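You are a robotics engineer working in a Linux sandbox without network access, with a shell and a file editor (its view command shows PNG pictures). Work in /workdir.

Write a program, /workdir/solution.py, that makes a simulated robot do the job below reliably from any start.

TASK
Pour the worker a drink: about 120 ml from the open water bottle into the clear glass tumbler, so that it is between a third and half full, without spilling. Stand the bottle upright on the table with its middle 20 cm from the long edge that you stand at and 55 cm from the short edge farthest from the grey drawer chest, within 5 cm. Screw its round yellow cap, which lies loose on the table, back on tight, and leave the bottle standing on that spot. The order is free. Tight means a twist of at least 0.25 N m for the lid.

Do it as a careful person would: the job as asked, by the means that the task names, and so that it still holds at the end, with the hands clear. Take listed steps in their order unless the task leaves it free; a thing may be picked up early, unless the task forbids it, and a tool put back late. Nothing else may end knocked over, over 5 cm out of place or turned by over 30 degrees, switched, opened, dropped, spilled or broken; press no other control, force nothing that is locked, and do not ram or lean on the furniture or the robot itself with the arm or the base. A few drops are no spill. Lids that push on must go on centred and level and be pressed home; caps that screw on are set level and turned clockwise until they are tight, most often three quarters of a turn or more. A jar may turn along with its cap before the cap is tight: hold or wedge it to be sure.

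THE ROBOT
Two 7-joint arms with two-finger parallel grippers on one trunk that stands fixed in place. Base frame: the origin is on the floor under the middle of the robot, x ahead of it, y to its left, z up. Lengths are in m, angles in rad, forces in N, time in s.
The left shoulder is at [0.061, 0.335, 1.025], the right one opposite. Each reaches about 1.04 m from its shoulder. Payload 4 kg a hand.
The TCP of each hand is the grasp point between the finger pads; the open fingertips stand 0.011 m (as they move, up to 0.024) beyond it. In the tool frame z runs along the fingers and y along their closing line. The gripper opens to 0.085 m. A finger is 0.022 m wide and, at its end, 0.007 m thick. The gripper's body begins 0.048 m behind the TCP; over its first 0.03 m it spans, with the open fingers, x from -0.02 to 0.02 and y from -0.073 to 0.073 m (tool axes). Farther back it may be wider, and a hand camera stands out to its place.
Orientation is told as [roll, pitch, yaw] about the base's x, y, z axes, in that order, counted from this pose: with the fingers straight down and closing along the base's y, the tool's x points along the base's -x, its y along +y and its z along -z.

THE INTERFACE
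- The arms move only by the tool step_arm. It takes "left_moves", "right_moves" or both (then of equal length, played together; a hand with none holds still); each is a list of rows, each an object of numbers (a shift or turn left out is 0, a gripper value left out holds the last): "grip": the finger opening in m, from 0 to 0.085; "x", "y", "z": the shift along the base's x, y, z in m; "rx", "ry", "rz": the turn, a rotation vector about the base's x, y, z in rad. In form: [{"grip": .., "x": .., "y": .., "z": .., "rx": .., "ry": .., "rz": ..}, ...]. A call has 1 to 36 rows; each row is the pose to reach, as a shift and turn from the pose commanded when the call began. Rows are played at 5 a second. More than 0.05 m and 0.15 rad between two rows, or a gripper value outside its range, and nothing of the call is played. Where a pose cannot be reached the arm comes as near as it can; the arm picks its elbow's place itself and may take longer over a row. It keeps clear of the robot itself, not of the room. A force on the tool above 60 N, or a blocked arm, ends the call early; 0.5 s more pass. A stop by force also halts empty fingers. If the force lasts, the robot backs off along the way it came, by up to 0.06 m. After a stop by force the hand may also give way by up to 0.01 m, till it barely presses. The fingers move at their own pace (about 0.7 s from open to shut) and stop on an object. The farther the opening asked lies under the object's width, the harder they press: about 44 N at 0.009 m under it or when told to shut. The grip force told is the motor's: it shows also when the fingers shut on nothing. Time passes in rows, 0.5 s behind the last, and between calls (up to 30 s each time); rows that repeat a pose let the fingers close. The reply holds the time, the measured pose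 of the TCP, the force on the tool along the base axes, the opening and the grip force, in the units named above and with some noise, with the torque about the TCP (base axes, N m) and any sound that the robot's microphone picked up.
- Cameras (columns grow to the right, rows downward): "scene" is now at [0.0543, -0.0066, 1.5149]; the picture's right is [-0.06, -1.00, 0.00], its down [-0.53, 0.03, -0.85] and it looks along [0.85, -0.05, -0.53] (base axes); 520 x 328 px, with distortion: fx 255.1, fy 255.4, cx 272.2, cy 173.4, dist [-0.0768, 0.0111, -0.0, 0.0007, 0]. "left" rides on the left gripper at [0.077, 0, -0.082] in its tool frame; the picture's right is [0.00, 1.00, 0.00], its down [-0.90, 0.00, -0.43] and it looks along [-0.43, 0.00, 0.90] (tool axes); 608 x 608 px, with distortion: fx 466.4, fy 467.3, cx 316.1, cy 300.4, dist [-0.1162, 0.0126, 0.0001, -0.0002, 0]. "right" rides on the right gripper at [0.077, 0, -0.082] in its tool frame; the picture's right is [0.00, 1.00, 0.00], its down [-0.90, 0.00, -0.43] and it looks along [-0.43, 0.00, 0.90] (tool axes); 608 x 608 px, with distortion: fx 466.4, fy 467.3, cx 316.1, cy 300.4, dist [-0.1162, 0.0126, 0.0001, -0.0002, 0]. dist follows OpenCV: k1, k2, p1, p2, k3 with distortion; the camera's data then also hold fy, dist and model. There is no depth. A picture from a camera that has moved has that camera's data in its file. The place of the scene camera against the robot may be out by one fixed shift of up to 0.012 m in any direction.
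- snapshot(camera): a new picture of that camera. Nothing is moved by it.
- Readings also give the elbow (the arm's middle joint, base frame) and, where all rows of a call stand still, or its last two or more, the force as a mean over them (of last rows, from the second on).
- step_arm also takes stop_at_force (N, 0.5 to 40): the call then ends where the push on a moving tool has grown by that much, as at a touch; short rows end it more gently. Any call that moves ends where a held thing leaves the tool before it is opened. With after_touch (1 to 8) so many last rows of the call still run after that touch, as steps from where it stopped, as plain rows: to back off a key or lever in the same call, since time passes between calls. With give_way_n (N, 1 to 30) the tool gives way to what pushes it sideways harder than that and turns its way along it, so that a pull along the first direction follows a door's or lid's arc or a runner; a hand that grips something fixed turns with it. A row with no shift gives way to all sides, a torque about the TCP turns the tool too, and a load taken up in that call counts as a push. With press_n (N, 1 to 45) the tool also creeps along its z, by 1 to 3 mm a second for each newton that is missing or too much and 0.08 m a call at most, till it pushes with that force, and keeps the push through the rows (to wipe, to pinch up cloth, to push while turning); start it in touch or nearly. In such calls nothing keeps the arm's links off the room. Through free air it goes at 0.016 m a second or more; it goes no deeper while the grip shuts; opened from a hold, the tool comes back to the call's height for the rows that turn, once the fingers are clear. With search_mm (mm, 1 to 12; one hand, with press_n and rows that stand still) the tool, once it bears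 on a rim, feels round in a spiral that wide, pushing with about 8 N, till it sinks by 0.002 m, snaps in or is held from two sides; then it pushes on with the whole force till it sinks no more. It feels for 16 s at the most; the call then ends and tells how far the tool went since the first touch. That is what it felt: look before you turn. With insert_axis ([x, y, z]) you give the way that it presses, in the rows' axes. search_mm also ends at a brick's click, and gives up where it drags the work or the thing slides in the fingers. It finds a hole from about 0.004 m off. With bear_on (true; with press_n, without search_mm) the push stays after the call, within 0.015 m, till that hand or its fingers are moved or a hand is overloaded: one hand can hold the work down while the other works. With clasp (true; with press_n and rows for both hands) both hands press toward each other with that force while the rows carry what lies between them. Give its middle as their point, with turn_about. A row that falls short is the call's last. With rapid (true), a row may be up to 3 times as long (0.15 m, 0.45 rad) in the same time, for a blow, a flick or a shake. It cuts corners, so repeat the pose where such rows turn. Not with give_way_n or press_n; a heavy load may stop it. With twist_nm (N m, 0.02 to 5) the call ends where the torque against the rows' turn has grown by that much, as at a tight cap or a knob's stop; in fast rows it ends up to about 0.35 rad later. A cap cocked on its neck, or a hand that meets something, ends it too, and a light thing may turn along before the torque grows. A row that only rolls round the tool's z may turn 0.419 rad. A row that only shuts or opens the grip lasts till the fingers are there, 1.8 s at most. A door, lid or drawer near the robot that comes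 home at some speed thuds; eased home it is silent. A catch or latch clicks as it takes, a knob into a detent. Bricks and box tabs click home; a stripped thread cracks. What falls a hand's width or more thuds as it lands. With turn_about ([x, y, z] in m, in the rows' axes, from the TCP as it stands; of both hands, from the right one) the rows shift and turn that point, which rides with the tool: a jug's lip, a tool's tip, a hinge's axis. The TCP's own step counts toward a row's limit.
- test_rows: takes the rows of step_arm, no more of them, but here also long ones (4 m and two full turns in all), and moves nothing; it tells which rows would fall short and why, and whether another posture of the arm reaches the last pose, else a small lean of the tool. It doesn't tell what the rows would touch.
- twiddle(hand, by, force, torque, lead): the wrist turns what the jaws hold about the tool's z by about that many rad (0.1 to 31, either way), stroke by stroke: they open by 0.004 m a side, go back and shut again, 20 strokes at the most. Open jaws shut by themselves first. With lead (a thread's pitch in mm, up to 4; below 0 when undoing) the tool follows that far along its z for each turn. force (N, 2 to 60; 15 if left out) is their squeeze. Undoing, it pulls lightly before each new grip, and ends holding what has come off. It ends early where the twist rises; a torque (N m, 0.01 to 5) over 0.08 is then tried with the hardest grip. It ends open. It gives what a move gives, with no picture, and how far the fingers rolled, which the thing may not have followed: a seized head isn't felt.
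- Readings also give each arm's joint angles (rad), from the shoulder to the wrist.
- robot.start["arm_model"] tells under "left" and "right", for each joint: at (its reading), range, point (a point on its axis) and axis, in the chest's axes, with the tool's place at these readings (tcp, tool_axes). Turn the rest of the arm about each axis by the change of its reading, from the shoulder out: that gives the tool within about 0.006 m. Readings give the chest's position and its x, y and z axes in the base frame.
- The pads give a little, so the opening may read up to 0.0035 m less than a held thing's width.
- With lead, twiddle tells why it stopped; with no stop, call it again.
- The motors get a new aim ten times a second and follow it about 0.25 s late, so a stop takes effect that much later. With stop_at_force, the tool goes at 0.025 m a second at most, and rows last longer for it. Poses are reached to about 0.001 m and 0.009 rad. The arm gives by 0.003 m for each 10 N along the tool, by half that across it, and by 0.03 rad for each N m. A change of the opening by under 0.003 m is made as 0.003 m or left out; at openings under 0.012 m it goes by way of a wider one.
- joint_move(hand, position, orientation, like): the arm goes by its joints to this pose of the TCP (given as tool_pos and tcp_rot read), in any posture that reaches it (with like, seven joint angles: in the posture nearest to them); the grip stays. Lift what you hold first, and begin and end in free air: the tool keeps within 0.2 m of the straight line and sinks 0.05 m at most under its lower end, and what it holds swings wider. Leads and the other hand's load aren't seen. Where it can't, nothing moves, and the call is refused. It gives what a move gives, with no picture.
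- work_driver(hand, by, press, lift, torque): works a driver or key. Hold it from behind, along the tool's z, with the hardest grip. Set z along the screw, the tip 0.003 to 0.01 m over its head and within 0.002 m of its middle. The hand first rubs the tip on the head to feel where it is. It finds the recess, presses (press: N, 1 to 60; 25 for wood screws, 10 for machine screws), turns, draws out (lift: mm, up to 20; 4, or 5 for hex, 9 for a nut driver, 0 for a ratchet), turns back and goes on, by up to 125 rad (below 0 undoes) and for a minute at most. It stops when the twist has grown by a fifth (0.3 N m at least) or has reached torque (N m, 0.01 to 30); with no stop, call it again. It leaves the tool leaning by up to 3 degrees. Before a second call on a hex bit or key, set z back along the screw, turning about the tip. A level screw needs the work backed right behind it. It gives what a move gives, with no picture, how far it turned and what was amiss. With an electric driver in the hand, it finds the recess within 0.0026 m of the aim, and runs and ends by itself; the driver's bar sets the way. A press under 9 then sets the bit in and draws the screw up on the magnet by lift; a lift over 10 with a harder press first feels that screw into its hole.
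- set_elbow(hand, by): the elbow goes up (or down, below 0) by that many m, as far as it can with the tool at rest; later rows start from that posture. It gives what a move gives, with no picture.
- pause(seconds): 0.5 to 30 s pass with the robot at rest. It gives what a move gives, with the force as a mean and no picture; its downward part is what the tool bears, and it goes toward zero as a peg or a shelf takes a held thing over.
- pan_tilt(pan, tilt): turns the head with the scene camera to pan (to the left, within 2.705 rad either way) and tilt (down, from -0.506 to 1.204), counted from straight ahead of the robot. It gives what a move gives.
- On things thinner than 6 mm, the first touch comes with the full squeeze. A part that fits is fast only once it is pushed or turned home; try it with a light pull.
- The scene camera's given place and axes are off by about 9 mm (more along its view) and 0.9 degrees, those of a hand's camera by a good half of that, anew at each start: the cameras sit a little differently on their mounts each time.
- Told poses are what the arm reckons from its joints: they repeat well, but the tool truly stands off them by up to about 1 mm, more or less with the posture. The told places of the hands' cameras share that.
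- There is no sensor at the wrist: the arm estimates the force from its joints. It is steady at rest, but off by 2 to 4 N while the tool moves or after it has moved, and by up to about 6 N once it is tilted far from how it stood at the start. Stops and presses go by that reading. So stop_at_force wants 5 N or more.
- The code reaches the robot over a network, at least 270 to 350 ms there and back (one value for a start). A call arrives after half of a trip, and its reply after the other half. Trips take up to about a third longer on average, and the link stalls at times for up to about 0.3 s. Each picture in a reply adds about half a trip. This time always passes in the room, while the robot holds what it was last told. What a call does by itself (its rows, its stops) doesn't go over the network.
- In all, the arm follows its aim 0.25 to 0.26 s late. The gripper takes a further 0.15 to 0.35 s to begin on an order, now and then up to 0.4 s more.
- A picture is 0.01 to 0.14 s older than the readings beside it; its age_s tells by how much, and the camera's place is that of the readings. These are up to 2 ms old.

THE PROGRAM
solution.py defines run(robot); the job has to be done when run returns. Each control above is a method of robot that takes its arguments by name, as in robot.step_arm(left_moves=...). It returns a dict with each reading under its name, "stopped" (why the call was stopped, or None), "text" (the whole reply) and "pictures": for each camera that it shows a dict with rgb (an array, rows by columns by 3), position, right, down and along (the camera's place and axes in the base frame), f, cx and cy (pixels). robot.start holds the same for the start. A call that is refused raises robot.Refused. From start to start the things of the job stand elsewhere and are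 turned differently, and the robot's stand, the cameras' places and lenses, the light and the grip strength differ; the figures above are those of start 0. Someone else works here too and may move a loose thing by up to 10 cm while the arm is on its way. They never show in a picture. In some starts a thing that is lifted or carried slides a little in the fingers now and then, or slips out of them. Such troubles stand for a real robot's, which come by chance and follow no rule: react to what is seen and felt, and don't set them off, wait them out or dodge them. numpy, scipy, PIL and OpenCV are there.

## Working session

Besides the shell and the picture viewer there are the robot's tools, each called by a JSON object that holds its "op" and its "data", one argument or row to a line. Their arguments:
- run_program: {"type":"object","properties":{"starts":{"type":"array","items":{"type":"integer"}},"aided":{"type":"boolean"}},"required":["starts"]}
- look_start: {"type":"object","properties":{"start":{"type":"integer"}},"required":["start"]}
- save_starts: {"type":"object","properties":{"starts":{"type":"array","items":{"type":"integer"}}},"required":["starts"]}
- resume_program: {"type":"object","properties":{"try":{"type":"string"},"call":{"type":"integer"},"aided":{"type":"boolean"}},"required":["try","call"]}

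Start 0 reads:
time: 0.0
left_tool_pos: [0.4367, 0.1432, 1.1386]
left_tcp_rot: [0.0, 0.0, 0.0]
left_wrist_force: [0.0, 0.0, 0.0]
left_wrist_torque: [0.0, 0.0, 0.0]
left_opening: 0.0851
left_grip_force: 0.0
left_joint angles: [0.147, 0.288, -0.449, 1.251, 0.124, 1.628, 2.569]
left_elbow: [0.177, 0.319, 1.429]
right_tool_pos: [0.34, -0.1609, 1.1786]
right_tcp_rot: [0.0, 0.0, 0.0]
right_wrist_force: [0.0, 0.0, 0.0]
right_wrist_torque: [0.0, 0.0, 0.0]
right_opening: 0.0851
right_grip_force: 0.1
right_joint angles: [0.553, 0.037, 0.016, 1.398, 0.0, 1.709, 2.604]
right_elbow: [0.0758, -0.326, 1.4452]
chest position: [0.0001, -0.0, 1.0248]
chest axes: [[1.0, -0.0002, 0.0], [0.0002, 1.0, 0.0], [0.0, 0.0, 1.0]]
head pan, tilt: [-0.059, 0.56]
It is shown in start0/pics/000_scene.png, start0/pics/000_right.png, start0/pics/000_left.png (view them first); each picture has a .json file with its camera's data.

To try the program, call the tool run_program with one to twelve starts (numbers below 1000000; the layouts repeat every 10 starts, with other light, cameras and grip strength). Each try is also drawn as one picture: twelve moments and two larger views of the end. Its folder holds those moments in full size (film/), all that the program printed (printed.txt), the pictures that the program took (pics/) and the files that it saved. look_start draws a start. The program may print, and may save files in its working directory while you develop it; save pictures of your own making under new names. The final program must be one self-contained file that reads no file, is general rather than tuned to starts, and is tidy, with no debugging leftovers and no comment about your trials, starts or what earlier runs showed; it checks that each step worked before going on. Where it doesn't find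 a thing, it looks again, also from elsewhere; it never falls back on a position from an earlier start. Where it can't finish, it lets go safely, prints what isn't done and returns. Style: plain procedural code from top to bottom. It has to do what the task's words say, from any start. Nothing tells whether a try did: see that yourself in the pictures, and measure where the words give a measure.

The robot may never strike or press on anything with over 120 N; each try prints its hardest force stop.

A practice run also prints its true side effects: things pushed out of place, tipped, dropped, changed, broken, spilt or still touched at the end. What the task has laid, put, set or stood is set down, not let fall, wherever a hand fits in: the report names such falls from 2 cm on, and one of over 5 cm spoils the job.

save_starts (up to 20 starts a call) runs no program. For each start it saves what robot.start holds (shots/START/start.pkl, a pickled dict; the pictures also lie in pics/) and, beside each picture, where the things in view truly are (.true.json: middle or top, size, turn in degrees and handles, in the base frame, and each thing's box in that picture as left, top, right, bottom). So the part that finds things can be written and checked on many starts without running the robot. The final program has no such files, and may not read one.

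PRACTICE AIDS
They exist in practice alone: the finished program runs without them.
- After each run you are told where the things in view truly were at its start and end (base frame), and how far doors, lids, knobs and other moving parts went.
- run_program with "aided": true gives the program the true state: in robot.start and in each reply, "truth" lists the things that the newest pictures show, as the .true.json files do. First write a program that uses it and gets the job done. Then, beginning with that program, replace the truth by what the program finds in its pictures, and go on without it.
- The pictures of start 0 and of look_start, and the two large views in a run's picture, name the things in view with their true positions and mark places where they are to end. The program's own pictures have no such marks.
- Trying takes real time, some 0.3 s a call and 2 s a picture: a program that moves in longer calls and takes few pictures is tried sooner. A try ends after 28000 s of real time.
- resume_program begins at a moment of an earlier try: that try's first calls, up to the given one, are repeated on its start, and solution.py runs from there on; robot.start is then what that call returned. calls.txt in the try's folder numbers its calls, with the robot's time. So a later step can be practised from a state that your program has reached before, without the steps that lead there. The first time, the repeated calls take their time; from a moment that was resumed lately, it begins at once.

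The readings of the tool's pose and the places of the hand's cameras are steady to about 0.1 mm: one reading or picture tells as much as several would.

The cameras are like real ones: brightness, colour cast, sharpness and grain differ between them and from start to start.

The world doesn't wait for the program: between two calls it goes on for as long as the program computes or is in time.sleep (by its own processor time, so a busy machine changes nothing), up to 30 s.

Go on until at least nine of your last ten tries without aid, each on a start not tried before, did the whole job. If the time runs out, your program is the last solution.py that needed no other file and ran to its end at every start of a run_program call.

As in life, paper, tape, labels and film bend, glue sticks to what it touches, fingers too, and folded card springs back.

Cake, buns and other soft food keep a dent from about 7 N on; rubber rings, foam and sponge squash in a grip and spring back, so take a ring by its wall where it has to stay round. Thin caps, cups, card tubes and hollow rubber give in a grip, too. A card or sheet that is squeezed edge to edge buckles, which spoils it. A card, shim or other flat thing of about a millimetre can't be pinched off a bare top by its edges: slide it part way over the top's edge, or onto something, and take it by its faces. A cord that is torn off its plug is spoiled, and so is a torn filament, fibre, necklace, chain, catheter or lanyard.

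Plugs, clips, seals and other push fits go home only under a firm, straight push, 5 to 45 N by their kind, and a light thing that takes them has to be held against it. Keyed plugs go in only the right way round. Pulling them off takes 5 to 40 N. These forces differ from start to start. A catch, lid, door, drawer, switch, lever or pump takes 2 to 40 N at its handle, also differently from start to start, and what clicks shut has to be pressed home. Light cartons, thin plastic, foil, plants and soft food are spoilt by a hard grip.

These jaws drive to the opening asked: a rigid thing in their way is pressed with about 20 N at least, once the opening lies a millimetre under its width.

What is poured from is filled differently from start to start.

```bash
cd /workdir; ls -laR . | head -50; cat start0/pics/*.json; nproc; free -g; python3 -V; pip list 2>/dev/null
```

```text
.:
total 16
drwxr-xr-x  4 agent agent 4096 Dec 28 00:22 .
drwxr-xr-x 22 root  root  4096 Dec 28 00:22 ..
drwxr-xr-x  2 agent agent 4096 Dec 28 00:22 pics
drwxr-xr-x  3 agent agent 4096 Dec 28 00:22 start0

./pics:
total 8
drwxr-xr-x 2 agent agent 4096 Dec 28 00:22 .
drwxr-xr-x 4 agent agent 4096 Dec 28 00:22 ..

./start0:
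total 12
drwxr-xr-x 3 agent agent 4096 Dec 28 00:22 .
drwxr-xr-x 4 agent agent 4096 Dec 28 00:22 ..
drwxr-xr-x 2 agent agent 4096 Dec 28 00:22 pics

./start0/pics:
total 1296
drwxr-xr-x 2 agent agent   4096 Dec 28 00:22 .
drwxr-xr-x 3 agent agent   4096 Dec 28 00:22 ..
-rw-r--r-- 1 agent agent    272 Jan  1  1970 000_left.json
-rw-r--r-- 1 agent agent 517896 Jan  1  1970 000_left.png
-rw-r--r-- 1 agent agent    275 Jan  1  1970 000_right.json
-rw-r--r-- 1 agent agent 509558 Jan  1  1970 000_right.png
-rw-r--r-- 1 agent agent    275 Jan  1  1970 000_scene.json
-rw-r--r-- 1 agent agent 270760 Jan  1  1970 000_scene.png
{"position": [0.3609, 0.1447, 1.2202], "right": [-0.0006, 1.0, 0.0001], "down": [0.903, 0.0004, 0.4297], "along": [0.4297, 0.0004, -0.903], "f": 466.4, "cx": 316.1, "cy": 300.4, "fy": 467.3, "dist": [-0.1162, 0.0126, 0.0001, -0.0002, 0], "model": "radial", "age_s": 0.041}{"position": [0.2634, -0.1607, 1.2607], "right": [-0.0007, 1.0, 0.0005], "down": [0.9034, 0.0005, 0.4288], "along": [0.4288, 0.0008, -0.9034], "f": 466.4, "cx": 316.1, "cy": 300.4, "fy": 467.3, "dist": [-0.1162, 0.0126, 0.0001, -0.0002, 0], "model": "radial", "age_s": 0.024}{"position": [0.0543, -0.0066, 1.5149], "right": [-0.0602, -0.9982, 0.0], "down": [-0.5311, 0.0321, -0.8467], "along": [0.8451, -0.051, -0.5321], "f": 255.1, "cx": 272.2, "cy": 173.4, "fy": 255.4, "dist": [-0.0768, 0.0111, -0.0, 0.0007, 0], "model": "radial", "age_s": 0.022}2
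               total        used        free      shared  buff/cache   available
Mem:               3           0           3           0           0           3
Swap:              0           0           0
Python 3.13.15
```

View /workdir/start0/pics/000_scene.png

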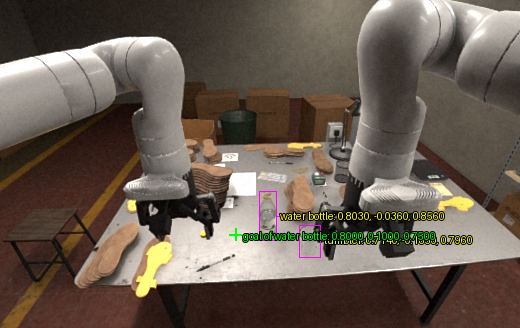

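View /workdir/start0/pics/000_right.png

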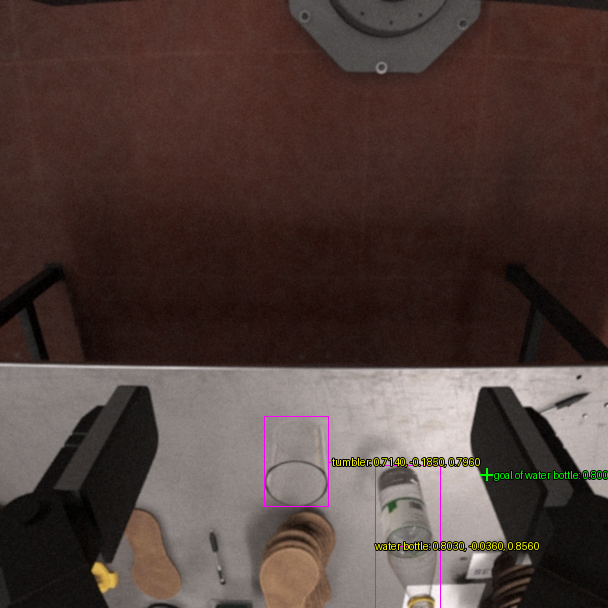

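View /workdir/start0/pics/000_left.png

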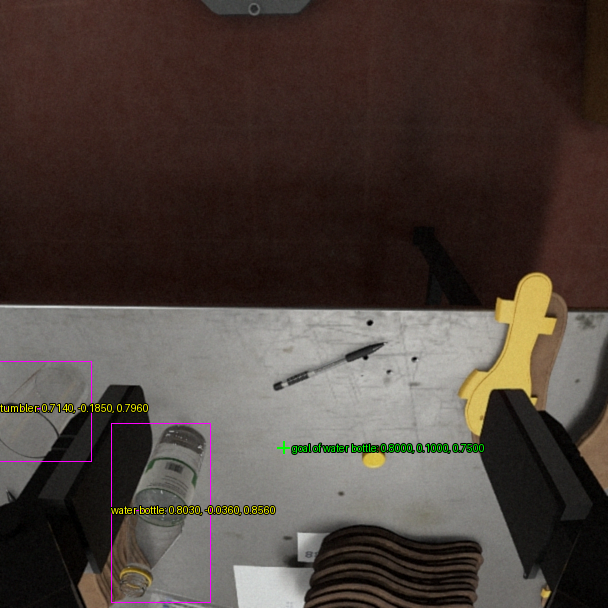

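{"op": "save_starts", "data": {
  "starts": [0,1,2,3,4,5,6,7,8,9,10,11,12,13,14,15,16,17,18,19]
}}

```text
shots/0: start.pkl, pics/000_scene.true.json, pics/000_right.true.json, pics/000_left.true.json
shots/1: start.pkl, pics/000_scene.true.json, pics/000_right.true.json, pics/000_left.true.json
shots/2: start.pkl, pics/000_scene.true.json, pics/000_right.true.json, pics/000_left.true.json
shots/3: start.pkl, pics/000_scene.true.json, pics/000_right.true.json, pics/000_left.true.json
shots/4: start.pkl, pics/000_scene.true.json, pics/000_right.true.json, pics/000_left.true.json
shots/5: start.pkl, pics/000_scene.true.json, pics/000_right.true.json, pics/000_left.true.json
shots/6: start.pkl, pics/000_scene.true.json, pics/000_right.true.json, pics/000_left.true.json
shots/7: start.pkl, pics/000_scene.true.json, pics/000_right.true.json, pics/000_left.true.json
shots/8: start.pkl, pics/000_scene.true.json, pics/000_right.true.json, pics/000_left.true.json
shots/9: start.pkl, pics/000_scene.true.json, pics/000_right.true.json, pics/000_left.true.json
shots/10: start.pkl, pics/000_scene.true.json, pics/000_right.true.json, pics/000_left.true.json
shots/11: start.pkl, pics/000_scene.true.json, pics/000_right.true.json, pics/000_left.true.json
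shots/12: start.pkl, pics/000_scene.true.json, pics/000_right.true.json, pics/000_left.true.json
shots/13: start.pkl, pics/000_scene.true.json, pics/000_right.true.json, pics/000_left.true.json
shots/14: start.pkl, pics/000_scene.true.json, pics/000_right.true.json, pics/000_left.true.json
shots/15: start.pkl, pics/000_scene.true.json, pics/000_right.true.json, pics/000_left.true.json
shots/16: start.pkl, pics/000_scene.true.json, pics/000_right.true.json, pics/000_left.true.json
shots/17: start.pkl, pics/000_scene.true.json, pics/000_right.true.json, pics/000_left.true.json
shots/18: start.pkl, pics/000_scene.true.json, pics/000_right.true.json, pics/000_left.true.json
shots/19: start.pkl, pics/000_scene.true.json, pics/000_right.true.json, pics/000_left.true.json
```

{"op": "look_start", "data": {
  "start": 1
}}

```text
time: 0.0
left_tool_pos: [0.3565, 0.1199, 1.1556]
left_tcp_rot: [0.0, 0.0, 0.0]
left_wrist_force: [0.0, 0.0, 0.0]
left_wrist_torque: [0.0, 0.0, 0.0]
left_opening: 0.0853
left_grip_force: 0.2
left_joint angles: [0.562, 0.12, -0.059, 1.379, 0.007, 1.642, 2.52]
left_elbow: [0.105, 0.3081, 1.443]
right_tool_pos: [0.4206, -0.1853, 1.141]
right_tcp_rot: [0.0, 0.002, 0.002]
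right_wrist_force: [0.0, 0.0, 0.0]
right_wrist_torque: [0.0, 0.0, 0.0]
right_opening: 0.0853
right_grip_force: 0.0
right_joint angles: [-0.225, 0.264, -0.826, 1.335, 0.192, 1.625, 2.573]
right_elbow: [0.16, -0.3611, 1.432]
chest position: [0.0001, -0.0001, 1.0248]
chest axes: [[1.0, -0.0002, 0.0], [0.0002, 1.0, 0.0], [0.0, 0.0, 1.0]]
head pan, tilt: [-0.042, 0.876]
pictures: runs/002_start1/pics/000_scene.png, runs/002_start1/pics/000_right.png, runs/002_start1/pics/000_left.png
```

```bash
cd /workdir; python3 -c "
import json,pickle
for i in range(20):
    d={}
    for c in ['scene','left','right']:
        t=json.load(open(f'shots/{i}/pics/000_{c}.true.json'))
        print(i,c,json.dumps(t)[:900]) if c=='scene' else None
"
python3 -c "
import cv2,numpy as np
ims=[cv2.imread(f'shots/{i}/pics/000_scene.png') for i in range(20)]
print([i.shape for i in ims])
ims=[cv2.resize(i,(520,328)) for i in ims]
cv2.imwrite('pics/m0.png',np.vstack([np.hstack(ims[i:i+3]) for i in (0,3,6,9)]))
"
```

```text
0 scene {"time_s": 0.0, "things": [{"name": "water bottle", "centre": [0.803, -0.036, 0.856], "size": [0.064, 0.064, 0.213], "yaw": 128.0, "tilt": 0, "foot_top_z": [0.75, 0.963], "box": [259, 191, 276, 240]}, {"name": "tumbler", "centre": [0.714, -0.185, 0.796], "size": [0.08, 0.078, 0.092], "yaw": -122.0, "tilt": 0, "foot_top_z": [0.75, 0.842], "box": [299, 225, 320, 257]}, {"name": "table marking spot", "top": [0.85, 0.23, 0.75], "size": [0.48, 0.22], "yaw": -90.0}]}
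1 scene {"time_s": 0.0, "things": [{"name": "water bottle", "centre": [0.715, 0.009, 0.856], "size": [0.064, 0.064, 0.213], "yaw": 100.0, "tilt": 0, "foot_top_z": [0.75, 0.963], "box": [248, 106, 268, 161]}, {"name": "tumbler", "centre": [0.655, -0.247, 0.796], "size": [0.08, 0.078, 0.092], "yaw": 76.0, "tilt": 0, "foot_top_z": [0.75, 0.842], "box": [322, 139, 349, 172]}, {"name": "table marking spot", "top": [0.75, 0.23, 0.75], "size": [0.48, 0.22], "yaw": -90.0}]}
2 scene {"time_s": 0.0, "things": [{"name": "water bottle", "centre": [0.771, -0.048, 0.856], "size": [0.064, 0.064, 0.213], "yaw": -174.0, "tilt": 0, "foot_top_z": [0.75, 0.963], "box": [275, 151, 292, 199]}, {"name": "tumbler", "centre": [0.701, -0.227, 0.796], "size": [0.08, 0.078, 0.092], "yaw": -118.0, "tilt": 0, "foot_top_z": [0.75, 0.842], "box": [320, 182, 343, 212]}, {"name": "table marking spot", "top": [0.8, 0.23, 0.75], "size": [0.48, 0.22], "yaw": -90.0}, {"name": "pen", "centre": [0.624, 0.158, 0.755], "size": [0.15, 0.01, 0.01], "yaw": -63.0, "tilt": 0, "foot_top_z": [0.75, 0.761], "box": [211, 214, 249, 230]}, {"name": "left marking template", "centre": [0.615, 0.375, 0.759], "size": [0.231, 0.108, 0.013], "yaw": -5.0, "tilt": 3, "foot_top_z": [0.748, 0.771], "box": [155, 201, 191, 253]}]}
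3 scene {"time_s": 0.0, "things": [{"name": "water bottle", "centre": [0.772, -0.044, 0.856], "size": [0.064, 0.064, 0.213], "yaw": 133.0, "tilt": 0, "foot_top_z": [0.75, 0.963], "box": [294, 82, 315, 141]}, {"name": "tumbler", "centre": [0.708, -0.262, 0.796], "size": [0.08, 0.078, 0.092], "yaw": -158.0, "tilt": 0, "foot_top_z": [0.75, 0.842], "box": [355, 122, 386, 158]}, {"name": "table marking spot", "top": [0.8, 0.23, 0.75], "size": [0.48, 0.22], "yaw": -90.0}, {"name": "pen", "centre": [0.624, 0.158, 0.755], "size": [0.15, 0.01, 0.01], "yaw": -63.0, "tilt": 0, "foot_top_z": [0.75, 0.761], "box": [219, 155, 263, 172]}]}
4 scene {"time_s": 0.0, "things": [{"name": "water bottle", "centre": [0.82, -0.01, 0.856], "size": [0.064, 0.064, 0.213], "yaw": -90.0, "tilt": 0, "foot_top_z": [0.75, 0.963], "box": [287, 81, 309, 141]}, {"name": "tumbler", "centre": [0.729, -0.269, 0.796], "size": [0.08, 0.078, 0.092], "yaw": 18.0, "tilt": 0, "foot_top_z": [0.75, 0.842], "box": [362, 129, 393, 165]}, {"name": "table marking spot", "top": [0.85, 0.23, 0.75], "size": [0.48, 0.22], "yaw": -90.0}]}
5 scene {"time_s": 0.0, "things": [{"name": "water bottle", "centre": [0.757, -0.011, 0.856], "size": [0.064, 0.064, 0.213], "yaw": 13.0, "tilt": 0, "foot_top_z": [0.75, 0.963], "box": [228, 152, 246, 200]}, {"name": "tumbler", "centre": [0.702, -0.18, 0.796], "size": [0.08, 0.078, 0.092], "yaw": 164.0, "tilt": 0, "foot_top_z": [0.75, 0.842], "box": [271, 176, 293, 205]}, {"name": "table marking spot", "top": [0.8, 0.23, 0.75], "size": [0.48, 0.22], "yaw": -90.0}]}
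6 scene {"time_s": 0.0, "things": [{"name": "water bottle", "centre": [0.765, 0.019, 0.856], "size": [0.064, 0.064, 0.213], "yaw": 100.0, "tilt": 0, "foot_top_z": [0.75, 0.963], "box": [258, 83, 276, 135]}, {"name": "tumbler", "centre": [0.68, -0.129, 0.796], "size": [0.08, 0.078, 0.092], "yaw": -80.0, "tilt": 0, "foot_top_z": [0.75, 0.842], "box": [296, 122, 319, 153]}, {"name": "table marking spot", "top": [0.8, 0.28, 0.75], "size": [0.48, 0.22], "yaw": -90.0}, {"name": "pen", "centre": [0.624, 0.208, 0.755], "size": [0.15, 0.01, 0.01], "yaw": -63.0, "tilt": 0, "foot_top_z": [0.75, 0.761], "box": [196, 148, 235, 164]}]}
7 scene {"time_s": 0.0, "things": [{"name": "water bottle", "centre": [0.701, -0.13, 0.856], "size": [0.064, 0.064, 0.213], "yaw": 117.0, "tilt": 0, "foot_top_z": [0.75, 0.963], "box": [328, 76, 356, 135]}, {"name": "tumbler", "centre": [0.613, -0.33, 0.796], "size": [0.08, 0.078, 0.092], "yaw": -71.0, "tilt": 0, "foot_top_z": [0.75, 0.842], "box": [385, 127, 420, 163]}, {"name": "table marking spot", "top": [0.75, 0.18, 0.75], "size": [0.48, 0.22], "yaw": -90.0}]}
8 scene {"time_s": 0.0, "things": [{"name": "water bottle", "centre": [0.755, -0.097, 0.856], "size": [0.064, 0.064, 0.213], "yaw": 81.0, "tilt": 0, "foot_top_z": [0.75, 0.963], "box": [353, 141, 384, 196]}, {"name": "tumbler", "centre": [0.69, -0.19, 0.796], "size": [0.08, 0.078, 0.092], "yaw": -90.0, "tilt": 0, "foot_top_z": [0.75, 0.842], "box": [377, 184, 410, 219]}, {"name": "table marking spot", "top": [0.8, 0.23, 0.75], "size": [0.48, 0.22], "yaw": -90.0}, {"name": "pen", "centre": [0.624, 0.158, 0.755], "size": [0.15, 0.01, 0.01], "yaw": -63.0, "tilt": 0, "foot_top_z": [0.75, 0.761], "box": [263, 195, 305, 202]}]}
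9 scene {"time_s": 0.0, "things": [{"name": "water bottle", "centre": [0.714, 0.015, 0.856], "size": [0.064, 0.064, 0.213], "yaw": 69.0, "tilt": 0, "foot_top_z": [0.75, 0.963], "box": [299, 181, 320, 234]}, {"name": "tumbler", "centre": [0.615, -0.17, 0.796], "size": [0.08, 0.078, 0.092], "yaw": -35.0, "tilt": 0, "foot_top_z": [0.75, 0.842], "box": [348, 231, 378, 267]}, {"name": "table marking spot", "top": [0.75, 0.28, 0.75], "size": [0.48, 0.22], "yaw": -90.0}, {"name": "pen", "centre": [0.574, 0.208, 0.755], "size": [0.15, 0.01, 0.01], "yaw": -63.0, "tilt": 0, "foot_top_z": [0.75, 0.761], "box": [225, 242, 267, 254]}]}
10 scene {"time_s": 0.0, "things": [{"name": "water bottle", "centre": [0.803, -0.036, 0.856], "size": [0.064, 0.064, 0.213], "yaw": 128.0, "tilt": 0, "foot_top_z": [0.75, 0.963], "box": [340, 118, 366, 175]}, {"name": "tumbler", "centre": [0.714, -0.185, 0.796], "size": [0.08, 0.078, 0.092], "yaw": -122.0, "tilt": 0, "foot_top_z": [0.75, 0.842], "box": [381, 168, 413, 205]}, {"name": "table marking spot", "top": [0.85, 0.23, 0.75], "size": [0.48, 0.22], "yaw": -90.0}]}
11 scene {"time_s": 0.0, "things": [{"name": "water bottle", "centre": [0.715, 0.009, 0.856], "size": [0.064, 0.064, 0.213], "yaw": 100.0, "tilt": 0, "foot_top_z": [0.75, 0.963], "box": [268, 180, 287, 230]}, {"name": "tumbler", "centre": [0.655, -0.247, 0.796], "size": [0.08, 0.078, 0.092], "yaw": 76.0, "tilt": 0, "foot_top_z": [0.75, 0.842], "box": [335, 214, 361, 247]}, {"name": "table marking spot", "top": [0.75, 0.23, 0.75], "size": [0.48, 0.22], "yaw": -90.0}, {"name": "pen", "centre": [0.574, 0.158, 0.755], "size": [0.15, 0.01, 0.01], "yaw": -63.0, "tilt": 0, "foot_top_z": [0.75, 0.761], "box": [213, 244, 254, 259]}, {"name": "left marking template", "centre": [0.565, 0.375, 0.759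], "size": [0.231, 0.108, 0.013], "yaw": -5.0, "tilt": 3, "foot_top_z": [0.748, 0.771], "box": [154, 224, 193, 281]}]}
12 scene {"time_s": 0.0, "things": [{"name": "water bottle", "centre": [0.771, -0.048, 0.856], "size": [0.064, 0.064, 0.213], "yaw": -175.0, "tilt": 0, "foot_top_z": [0.75, 0.963], "box": [290, 109, 312, 167]}, {"name": "tumbler", "centre": [0.701, -0.227, 0.796], "size": [0.08, 0.078, 0.092], "yaw": -118.0, "tilt": 0, "foot_top_z": [0.75, 0.842], "box": [342, 151, 370, 187]}, {"name": "table marking spot", "top": [0.8, 0.23, 0.75], "size": [0.48, 0.22], "yaw": -90.0}, {"name": "pen", "centre": [0.624, 0.158, 0.755], "size": [0.15, 0.01, 0.01], "yaw": -63.0, "tilt": 0, "foot_top_z": [0.75, 0.761], "box": [213, 182, 257, 197]}]}
13 scene {"time_s": 0.0, "things": [{"name": "water bottle", "centre": [0.772, -0.044, 0.856], "size": [0.064, 0.064, 0.213], "yaw": 133.0, "tilt": 0, "foot_top_z": [0.75, 0.963], "box": [268, 133, 289, 193]}, {"name": "tumbler", "centre": [0.708, -0.262, 0.796], "size": [0.08, 0.078, 0.092], "yaw": -158.0, "tilt": 0, "foot_top_z": [0.75, 0.842], "box": [334, 171, 363, 207]}, {"name": "table marking spot", "top": [0.8, 0.23, 0.75], "size": [0.48, 0.22], "yaw": -90.0}, {"name": "pen", "centre": [0.624, 0.158, 0.755], "size": [0.15, 0.01, 0.01], "yaw": -63.0, "tilt": 0, "foot_top_z": [0.75, 0.761], "box": [191, 211, 237, 230]}]}
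14 scene {"time_s": 0.0, "things": [{"name": "water bottle", "centre": [0.82, -0.01, 0.856], "size": [0.064, 0.064, 0.213], "yaw": -90.0, "tilt": 0, "foot_top_z": [0.75, 0.963], "box": [263, 188, 279, 233]}, {"name": "tumbler", "centre": [0.729, -0.269, 0.796], "size": [0.08, 0.078, 0.092], "yaw": 18.0, "tilt": 0, "foot_top_z": [0.75, 0.842], "box": [326, 220, 348, 249]}, {"name": "table marking spot", "top": [0.85, 0.23, 0.75], "size": [0.48, 0.22], "yaw": -90.0}]}
15 scene {"time_s": 0.0, "things": [{"name": "water bottle", "centre": [0.757, -0.011, 0.856], "size": [0.064, 0.064, 0.213], "yaw": 13.0, "tilt": 0, "foot_top_z": [0.75, 0.963], "box": [322, 121, 345, 170]}, {"name": "tumbler", "centre": [0.702, -0.18, 0.796], "size": [0.08, 0.078, 0.092], "yaw": 164.0, "tilt": 0, "foot_top_z": [0.75, 0.842], "box": [362, 161, 389, 190]}, {"name": "table marking spot", "top": [0.8, 0.23, 0.75], "size": [0.48, 0.22], "yaw": -90.0}]}
16 scene {"time_s": 0.0, "things": [{"name": "water bottle", "centre": [0.765, 0.019, 0.856], "size": [0.064, 0.064, 0.213], "yaw": 100.0, "tilt": 0, "foot_top_z": [0.75, 0.963], "box": [340, 128, 364, 175]}, {"name": "tumbler", "centre": [0.68, -0.129, 0.796], "size": [0.08, 0.078, 0.092], "yaw": -80.0, "tilt": 0, "foot_top_z": [0.75, 0.842], "box": [371, 172, 400, 203]}, {"name": "table marking spot", "top": [0.8, 0.28, 0.75], "size": [0.48, 0.22], "yaw": -90.0}, {"name": "pen", "centre": [0.624, 0.208, 0.755], "size": [0.15, 0.01, 0.01], "yaw": -63.0, "tilt": 0, "foot_top_z": [0.75, 0.761], "box": [277, 177, 313, 181]}]}
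17 scene {"time_s": 0.0, "things": [{"name": "water bottle", "centre": [0.701, -0.13, 0.856], "size": [0.064, 0.064, 0.213], "yaw": 117.0, "tilt": 0, "foot_top_z": [0.75, 0.963], "box": [311, 172, 337, 233]}, {"name": "tumbler", "centre": [0.613, -0.33, 0.796], "size": [0.08, 0.078, 0.092], "yaw": -71.0, "tilt": 0, "foot_top_z": [0.75, 0.842], "box": [378, 219, 413, 260]}, {"name": "table marking spot", "top": [0.75, 0.18, 0.75], "size": [0.48, 0.22], "yaw": -90.0}]}
18 scene {"time_s": 0.0, "things": [{"name": "water bottle", "centre": [0.755, -0.097, 0.856], "size": [0.064, 0.064, 0.213], "yaw": 81.0, "tilt": 0, "foot_top_z": [0.75, 0.963], "box": [315, 124, 341, 184]}, {"name": "tumbler", "centre": [0.69, -0.19, 0.796], "size": [0.08, 0.078, 0.092], "yaw": -90.0, "tilt": 0, "foot_top_z": [0.75, 0.842], "box": [342, 168, 372, 202]}, {"name": "table marking spot", "top": [0.8, 0.23, 0.75], "size": [0.48, 0.22], "yaw": -90.0}]}
19 scene {"time_s": 0.0, "things": [{"name": "water bottle", "centre": [0.714, 0.015, 0.856], "size": [0.064, 0.064, 0.213], "yaw": 69.0, "tilt": 0, "foot_top_z": [0.75, 0.963], "box": [323, 120, 349, 182]}, {"name": "tumbler", "centre": [0.615, -0.17, 0.796], "size": [0.08, 0.078, 0.092], "yaw": -35.0, "tilt": 0, "foot_top_z": [0.75, 0.842], "box": [376, 181, 413, 221]}, {"name": "table marking spot", "top": [0.75, 0.28, 0.75], "size": [0.48, 0.22], "yaw": -90.0}, {"name": "pen", "centre": [0.574, 0.208, 0.755], "size": [0.15, 0.01, 0.01], "yaw": -63.0, "tilt": 0, "foot_top_z": [0.75, 0.761], "box": [241, 188, 288, 198]}]}
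[(328, 520, 3), (328, 520, 3), (328, 520, 3), (328, 520, 3), (328, 520, 3), (328, 520, 3), (328, 520, 3), (328, 520, 3), (328, 520, 3), (328, 520, 3), (328, 520, 3), (328, 520, 3), (328, 520, 3), (328, 520, 3), (328, 520, 3), (328, 520, 3), (328, 520, 3), (328, 520, 3), (328, 520, 3), (328, 520, 3)]
```

View /workdir/pics/m0.png

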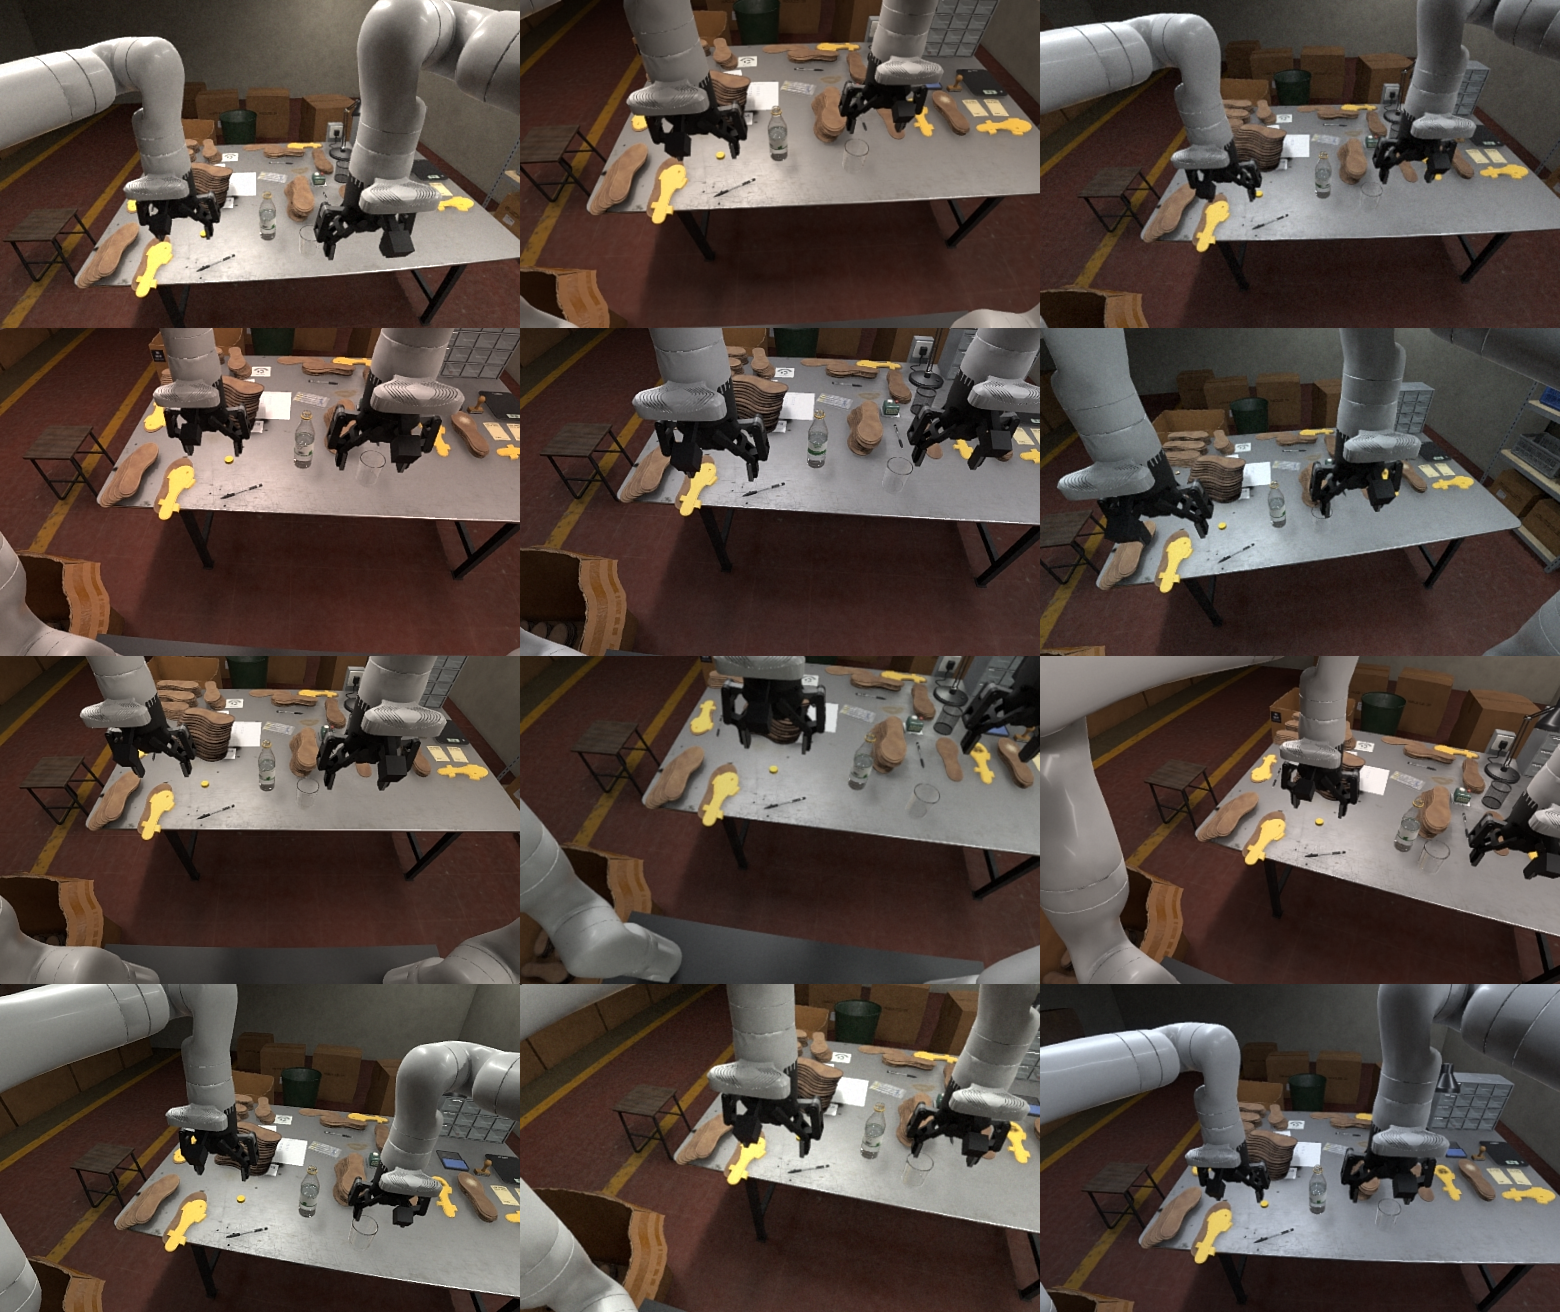

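```bash
cd /workdir; python3 -c "
import cv2,numpy as np
ims=[cv2.imread(f'shots/{i}/pics/000_left.png') for i in range(10)]
ims=[cv2.resize(i[250:],(500,294)) for i in ims]+[np.zeros((294,500,3),np.uint8)]*2
cv2.imwrite('pics/m1.png',np.vstack([np.hstack(ims[i:i+3]) for i in (0,3,6,9)]))
"
```

```text
(no output)
```

View /workdir/pics/m1.png

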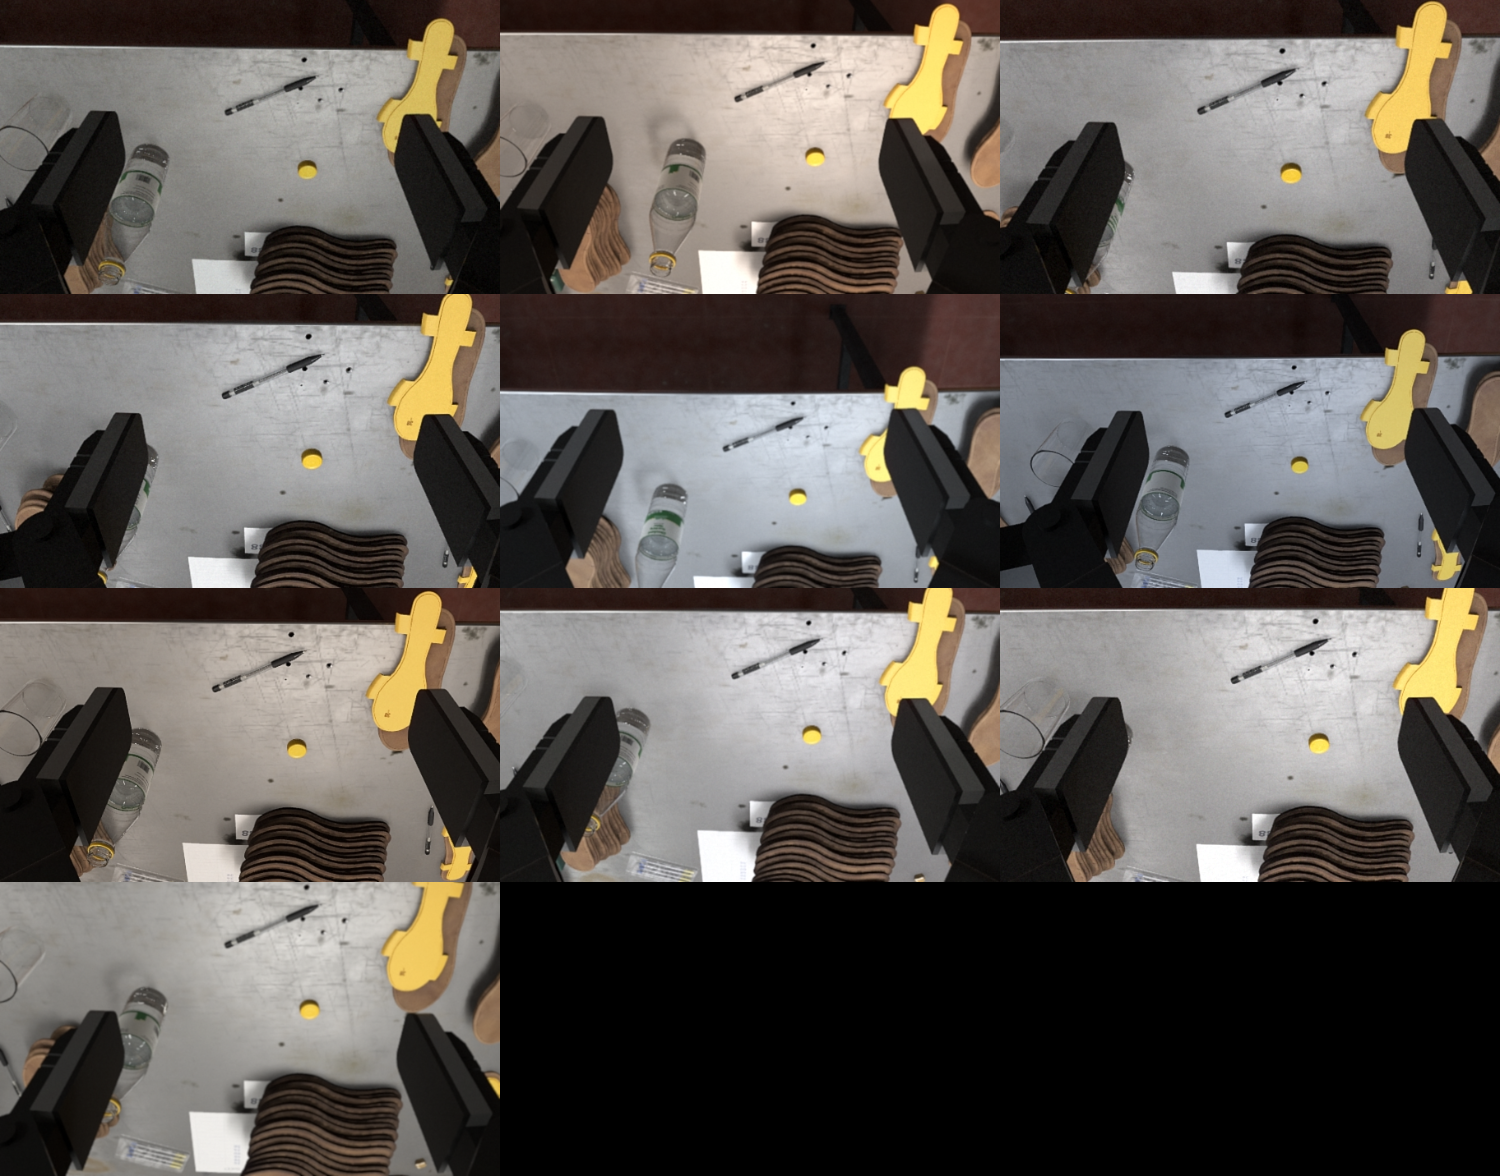

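```bash
mkdir -p /workdir/dev; cd /workdir; cat > dev/base.py <<'EOF'
import numpy as np, cv2, pickle, time
from scipy.spatial.transform import Rotation as Rot
from scipy.optimize import least_squares
np.set_printoptions(precision=4, suppress=True, linewidth=160)
R0 = np.diag([-1., 1., -1.])
UP = np.array([0, 0, 1.])
S = {}

def rv(v): return Rot.from_rotvec(v).as_matrix()
def unit(v): return np.asarray(v, float) / np.linalg.norm(v)
def note(r):
    S['r'] = r
    return r
def pose(h):
    r = S['r']
    return np.array(r[h + '_tool_pos']), Rot.from_euler('xyz', r[h + '_tcp_rot']).as_matrix() @ R0
def rpy(R): return [float(a) for a in Rot.from_matrix(R @ R0).as_euler('xyz')]
def side(yaw, dip=0.):
    z = np.array([np.cos(yaw) * np.cos(dip), np.sin(yaw) * np.cos(dip), -np.sin(dip)])
    y = np.array([np.sin(yaw), -np.cos(yaw), 0])
    return np.column_stack([np.cross(y, z), y, z])
def fk(m, q):
    R = np.eye(3); t = np.zeros(3); pts = []; axs = []
    for p, a, d in zip(np.array(m['point']), np.array(m['axis']), np.array(q) - m['at']):
        pts.append(R @ p + t); axs.append(R @ a)
        Rj = rv(unit(a) * d); t = R @ (p - Rj @ p) + t; R = R @ Rj
    c = np.array([0, 0, 1.0248])
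    return R @ m['tcp'] + t + c, R @ np.array(m['tool_axes']).T, np.array(pts) + c, np.array(axs)
def ik(m, p, R, q0, it=100):
    q = np.array(q0, float); lo, hi = np.array(m['range']).T
    for _ in range(it):
        pp, RR, pts, axs = fk(m, q)
        e = np.r_[p - pp, 0.3 * Rot.from_matrix(R @ RR.T).as_rotvec()]
        if np.linalg.norm(e) < 1e-4: break
        J = np.vstack([np.cross(axs, pp - pts).T, 0.3 * axs.T])
        dq = J.T @ np.linalg.solve(J @ J.T + 1e-3 * np.eye(6), e)
        q = np.clip(q + dq * min(1, 0.3 / np.abs(dq).max()), lo + 0.03, hi - 0.03)
    return q, np.linalg.norm(e)
def row(dp, dr, g=None):
    d = dict(zip(['x', 'y', 'z', 'rx', 'ry', 'rz'], map(float, np.r_[dp, dr])))
    if g is not None: d['grip'] = float(g)
    return d
def move(robot, h, p=None, R=None, g=None, step=0.04, turn=0.13, **kw):
    while True:
        p0, Ra = pose(h)
        dp = np.zeros(3) if p is None else np.array(p) - p0
        dr = np.zeros(3) if R is None else Rot.from_matrix(R @ Ra.T).as_rotvec()
        n = int(max(1, np.ceil(max(np.linalg.norm(dp) / step, np.linalg.norm(dr) / turn))))
        r = note(robot.step_arm(**{h + '_moves': [row(dp * k / n, dr * k / n, g) for k in range(1, min(n, 36) + 1)]}, **kw))
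        if n <= 36 or r['stopped']: break
    p1, R1 = pose(h)
    print('move', h, 't', r['time'], p1, 'err', None if p is None else p1 - p, None if R is None else Rot.from_matrix(R @ R1.T).as_rotvec(), r['stopped'], list(r.get('pictures', {})), r[h + '_joint angles'], 'F', r[h + '_wrist_force'], r[h + '_wrist_torque'], r[h + '_opening'], r[h + '_grip_force'])
    return r
def thing(r, name):
    return [t for t in r['truth'] if t['name'] == name][0]
EOF
cat > dev/e1.py <<'EOF'
def run(robot):
    note(robot.start)
    print(robot.start['truth'])
    print([a for a in dir(robot) if not a.startswith('_')])
    tr = robot.start['truth']
    if isinstance(tr, dict): tr = tr['things']
    b = np.array([t for t in tr if t['name'] == 'water bottle'][0]['centre']); g = np.array([t for t in tr if t['name'] == 'tumbler'][0]['centre'])
    r = move(robot, 'left', [0.5, 0.3, 1.1], R0)
    print(r['text']); print(r.keys())
    r = move(robot, 'left', [0.5, 0.3, 1.1], rv([0, 0, np.pi / 2]) @ R0)
    r = move(robot, 'left', [0.5, 0.3, 1.1], side(0, np.pi / 2))
    r = move(robot, 'right', [0.5, -0.3, 1.1], rv([0, 0, np.pi / 2]) @ R0)
    r = move(robot, 'right', [0.5, -0.3, 1.1], side(0, np.pi / 2))
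    yaw = -0.4
    d = side(yaw)[:, 2]
    move(robot, 'left', b - 0.2 * d + [0, 0, 0.1], side(yaw))
    robot.snapshot(camera='left')
    move(robot, 'left', b - 0.15 * d + [0, 0, 0.0], side(yaw))
    r = robot.snapshot(camera='left'); print(r['text'], r.keys(), r.get('truth'))
    yaw = 0.5
    d = side(yaw)[:, 2]
    move(robot, 'right', g - 0.15 * d + [0, 0, 0.15], side(yaw))
    move(robot, 'right', g - 0.12 * d + [0, 0, 0.04], side(yaw))
    robot.snapshot(camera='right')
    robot.snapshot(camera='scene')
EOF
cat dev/base.py dev/e1.py > solution.py; python3 - <<'EOF'
exec(open('dev/base.py').read())
s=pickle.load(open('shots/0/start.pkl','rb'))
m=s['arm_model']['left']
q=m['at']
for R in [rv([0,0,np.pi/2])@R0, side(0,np.pi/2)]:
    q,e=ik(m,np.array([.5,.3,1.1]),R,q); print(q,e)
for p in [[.62,.04,.95],[.66,.02,.85],[.8,-.036,.83]]:
    q,e=ik(m,np.array(p),side(-.4),q); print(q,e,fk(m,q)[2][3])
m=s['arm_model']['right']
q=m['at']
for R in [rv([0,0,np.pi/2])@R0, side(0,np.pi/2)]:
    q,e=ik(m,np.array([.5,-.3,1.1]),R,q); print(q,e)
for p in [[.58,-.25,.95],[.6,-.24,.83]]:
    q,e=ik(m,np.array(p),side(.5),q); print(q,e,fk(m,q)[2][3])
EOF
```

```text
[ 0.0027  0.3102 -0.0906  1.3136  0.0276  1.5188  1.4805] 4.627147053789173e-05
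[ 0.1864  0.305   0.1756  1.3209 -0.0527  1.52   -0.016 ] 4.2431098867932776e-05
[ 0.6157  0.9674  0.0888  2.2515 -0.1651 -1.6333 -0.0844] 5.016751747479038e-06 [0.3462 0.1341 1.2631]
[ 0.6054  1.2364  0.0866  2.0031 -0.1769 -1.6517 -0.0974] 1.0531629463049157e-05 [0.39   0.1081 1.1624]
[ 0.5607  1.3304  0.1131  1.463  -0.1421 -1.2098 -0.0602] 4.420336146320135e-06 [0.4091 0.1171 1.1243]
[-0.4347  1.135  -2.2171  1.1732  1.2077  2.012   3.0243] 0.23237276939272075
[-0.1226  1.2266 -2.8519  0.0649  1.5832  2.012   3.0243] 0.8828186570093356
[-1.1111  2.1691 -1.6797  2.4243  2.9627  0.828  -0.8545] 8.603995137223584e-05 [ 0.2046 -0.6502  0.7929]
[-1.2664  2.1691 -1.4213  2.2196  3.0243  0.5269 -0.7229] 0.061808360292527044 [ 0.1549 -0.6683  0.7929]
```

```bash
cd /workdir; sed -i "s|r = move(robot, 'right', \[0.5, -0.3, 1.1\], rv(\[0, 0, np.pi / 2\]) @ R0)|r = move(robot, 'right', [0.5, -0.3, 1.1], rv([0, 0, -np.pi / 2]) @ R0)|" dev/e1.py; cat dev/base.py dev/e1.py > solution.py; python3 - <<'EOF'
exec(open('dev/base.py').read())
s=pickle.load(open('shots/0/start.pkl','rb'))
m=s['arm_model']['right']
q=m['at']
for R in [rv([0,0,-np.pi/2])@R0, side(0,np.pi/2)]:
    q,e=ik(m,np.array([.5,-.3,1.1]),R,q); print(q,e)
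for p in [[.58,-.25,.95],[.6,-.24,.83]]:
    q,e=ik(m,np.array(p),side(.5),q); print(q,e,fk(m,q)[2][3])
EOF
```

```text
[ 0.3035  0.3093  0.3459  1.3261 -0.1035  1.5238  1.603 ] 3.19606560227741e-05
[ 0.4941  0.3328  0.6342  1.3332 -0.195   1.5376  0.1202] 4.336333235048065e-05
[ 0.06    1.0584  0.4333  2.4644 -2.434   2.012   3.0243] 0.025489444650526 [ 0.4277 -0.3139  1.2288]
[ 0.0795  1.3995  0.3309  2.2513 -2.5956  2.012   3.0243] 0.06708034245273269 [ 0.4741 -0.3028  1.0945]
```

{"op": "run_program", "data": {
  "starts": [0],
  "aided": true
}}

```text
start 0: the program ran to its end; ended at 31 s after 13 calls; force stops 0; side effects: none; picture: runs/003_start0/film.png
truly, at the start (base frame, m): water bottle middle [0.803, -0.036, 0.856], turned 128.0 degrees; tumbler middle [0.714, -0.185, 0.796], turned -122.0 degrees; table marking spot top [0.85, 0.23, 0.75], turned -90.0 degrees
truly, at the end (base frame, m): water bottle middle [0.803, -0.036, 0.856], turned 128.0 degrees; tumbler middle [0.714, -0.185, 0.796], turned -122.0 degrees; table marking spot top [0.85, 0.23, 0.75], turned -90.0 degrees; pen middle [0.674, 0.158, 0.755], turned -63.0 degrees; lid middle [0.82, 0.22, 0.756], turned -90.0 degrees; left marking template middle [0.665, 0.375, 0.759], turned -5.0 degrees; marked left insole middle [0.984, -0.177, 0.768], turned -178.0 degrees; marked left insole middle [0.982, -0.196, 0.805], turned -179.0 degrees; marked left insole middle [0.991, -0.191, 0.793], turned -179.0 degrees; left insole middle [0.701, 0.397, 0.755], turned -3.0 degrees; marked left insole middle [0.989, -0.203, 0.818], turned 177.0 degrees; paper slip middle [1.025, 0.14, 0.751], its own corners [[0.988, 0.165, 0.75], [0.988, 0.115, 0.75], [1.062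, 0.115, 0.75], [1.062, 0.165, 0.75]], 100% lying open; marked left insole middle [1.0, -0.17, 0.756], turned -176.0 degrees; marked left insole middle [0.996, -0.193, 0.799], turned -180.0 degrees; marked left insole middle [0.999, -0.175, 0.761], turned -173.0 degrees; marked left insole middle [0.999, -0.183, 0.775], turned -179.0 degrees
.0}, {'name': 'pen', 'centre': [0.674, 0.158, 0.755], 'size': [0.15, 0.01, 0.01], 'yaw': -63.0, 'tilt': 0, 'foot_top_z': [0.75, 0.761]}, {'name': 'lid', 'centre': [0.82, 0.22, 0.756], 'size': [0.032, 0.032, 0.013], 'yaw': -90.0, 'tilt': 0, 'foot_top_z': [0.75, 0.763]}, {'name': 'left marking template', 'centre': [0.665, 0.375, 0.759], 'size': [0.231, 0.108, 0.013], 'yaw': -5.0, 'tilt': 3, 'foot_top_z': [0.748, 0.771]}, {'name': 'marked left insole', 'centre': [0.984, -0.177, 0.768], 'size': [0.254, 0.092, 0.011], 'yaw': -178.0, 'tilt': 0, 'foot_top_z': [0.761, 0.774]}, {'name': 'marked left insole', 'centre': [0.982, -0.196, 0.805], 'size': [0.254, 0.092, 0.011], 'yaw': -179.0, 'tilt': 1, 'foot_top_z': [0.797, 0.813]}, {'name': 'marked left insole', 'centre': [0.991, -0.191, 0.793], 'size': [0.254, 0.092, 0.011], 'yaw': -179.0, 'tilt': 1, 'foot_top_z': [0.785, 0.8]}, {'name': 'left insole', 'centre': [0.701, 0.397, 0.755], 'size': [0.254, 0.092, 0.011], 'yaw': -3.0, 'tilt': 1, 'foot_top_z': [0.747, 0.763]}, {'name': 'marked left insole', 'centre': [0.989, -0.203, 0.818], 'size': [0.254, 0.092, 0.011], 'yaw': 177.0, 'tilt': 1, 'foot_top_z': [0.809, 0.827]}, {'name': 'paper slip', 'centre': [1.025, 0.14, 0.751], 'corners': [[1.062, 0.115, 0.75], [1.062, 0.165, 0.75], [0.988, 0.165, 0.75], [0.988, 0.115, 0.75]], 'top_z': 0.751, 'own_corners': [[0.988, 0.165, 0.75], [0.988, 0.115, 0.75], [1.062, 0.115, 0.75], [1.062, 0.165, 0.75]], 'lies_open':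 1.0}, {'name': 'marked left insole', 'centre': [1.0, -0.17, 0.756], 'size': [0.254, 0.092, 0.011], 'yaw': -176.0, 'tilt': 0, 'foot_top_z': [0.75, 0.761]}, {'name': 'marked left insole', 'centre': [0.996, -0.193, 0.799], 'size': [0.254, 0.092, 0.011], 'yaw': -180.0, 'tilt': 1, 'foot_top_z': [0.791, 0.806]}, {'name': 'marked left insole', 'centre': [0.999, -0.175, 0.761], 'size': [0.254, 0.092, 0.011], 'yaw': -173.0, 'tilt': 0, 'foot_top_z': [0.756, 0.767]}, {'name': 'marked left insole', 'centre': [0.999, -0.183, 0.775], 'size': [0.254, 0.092, 0.011], 'yaw': -179.0, 'tilt': 0, 'foot_top_z': [0.768, 0.781]}]
move right t 28.7 [ 0.5838 -0.2575  0.9462] err [ 0.0014 -0.0006  0.0002] [ 0.0028 -0.0062  0.0024] None [] [0.042, 1.059, 0.436, 2.447, -2.419, 2.047, 3.058] F [-2.2, -4.3, -4.7] [0.1, -0.48, -0.1] 0.0851 0.0
move right t 29.7 [ 0.5837 -0.257   0.9463] err [-0.025  -0.0145  0.1103] [ 0.0012 -0.0067  0.0004] None [] [0.042, 1.059, 0.436, 2.447, -2.417, 2.047, 3.058] F [-2.3, -4.4, -4.6] [0.09, -0.47, -0.1] 0.0851 0.0
```

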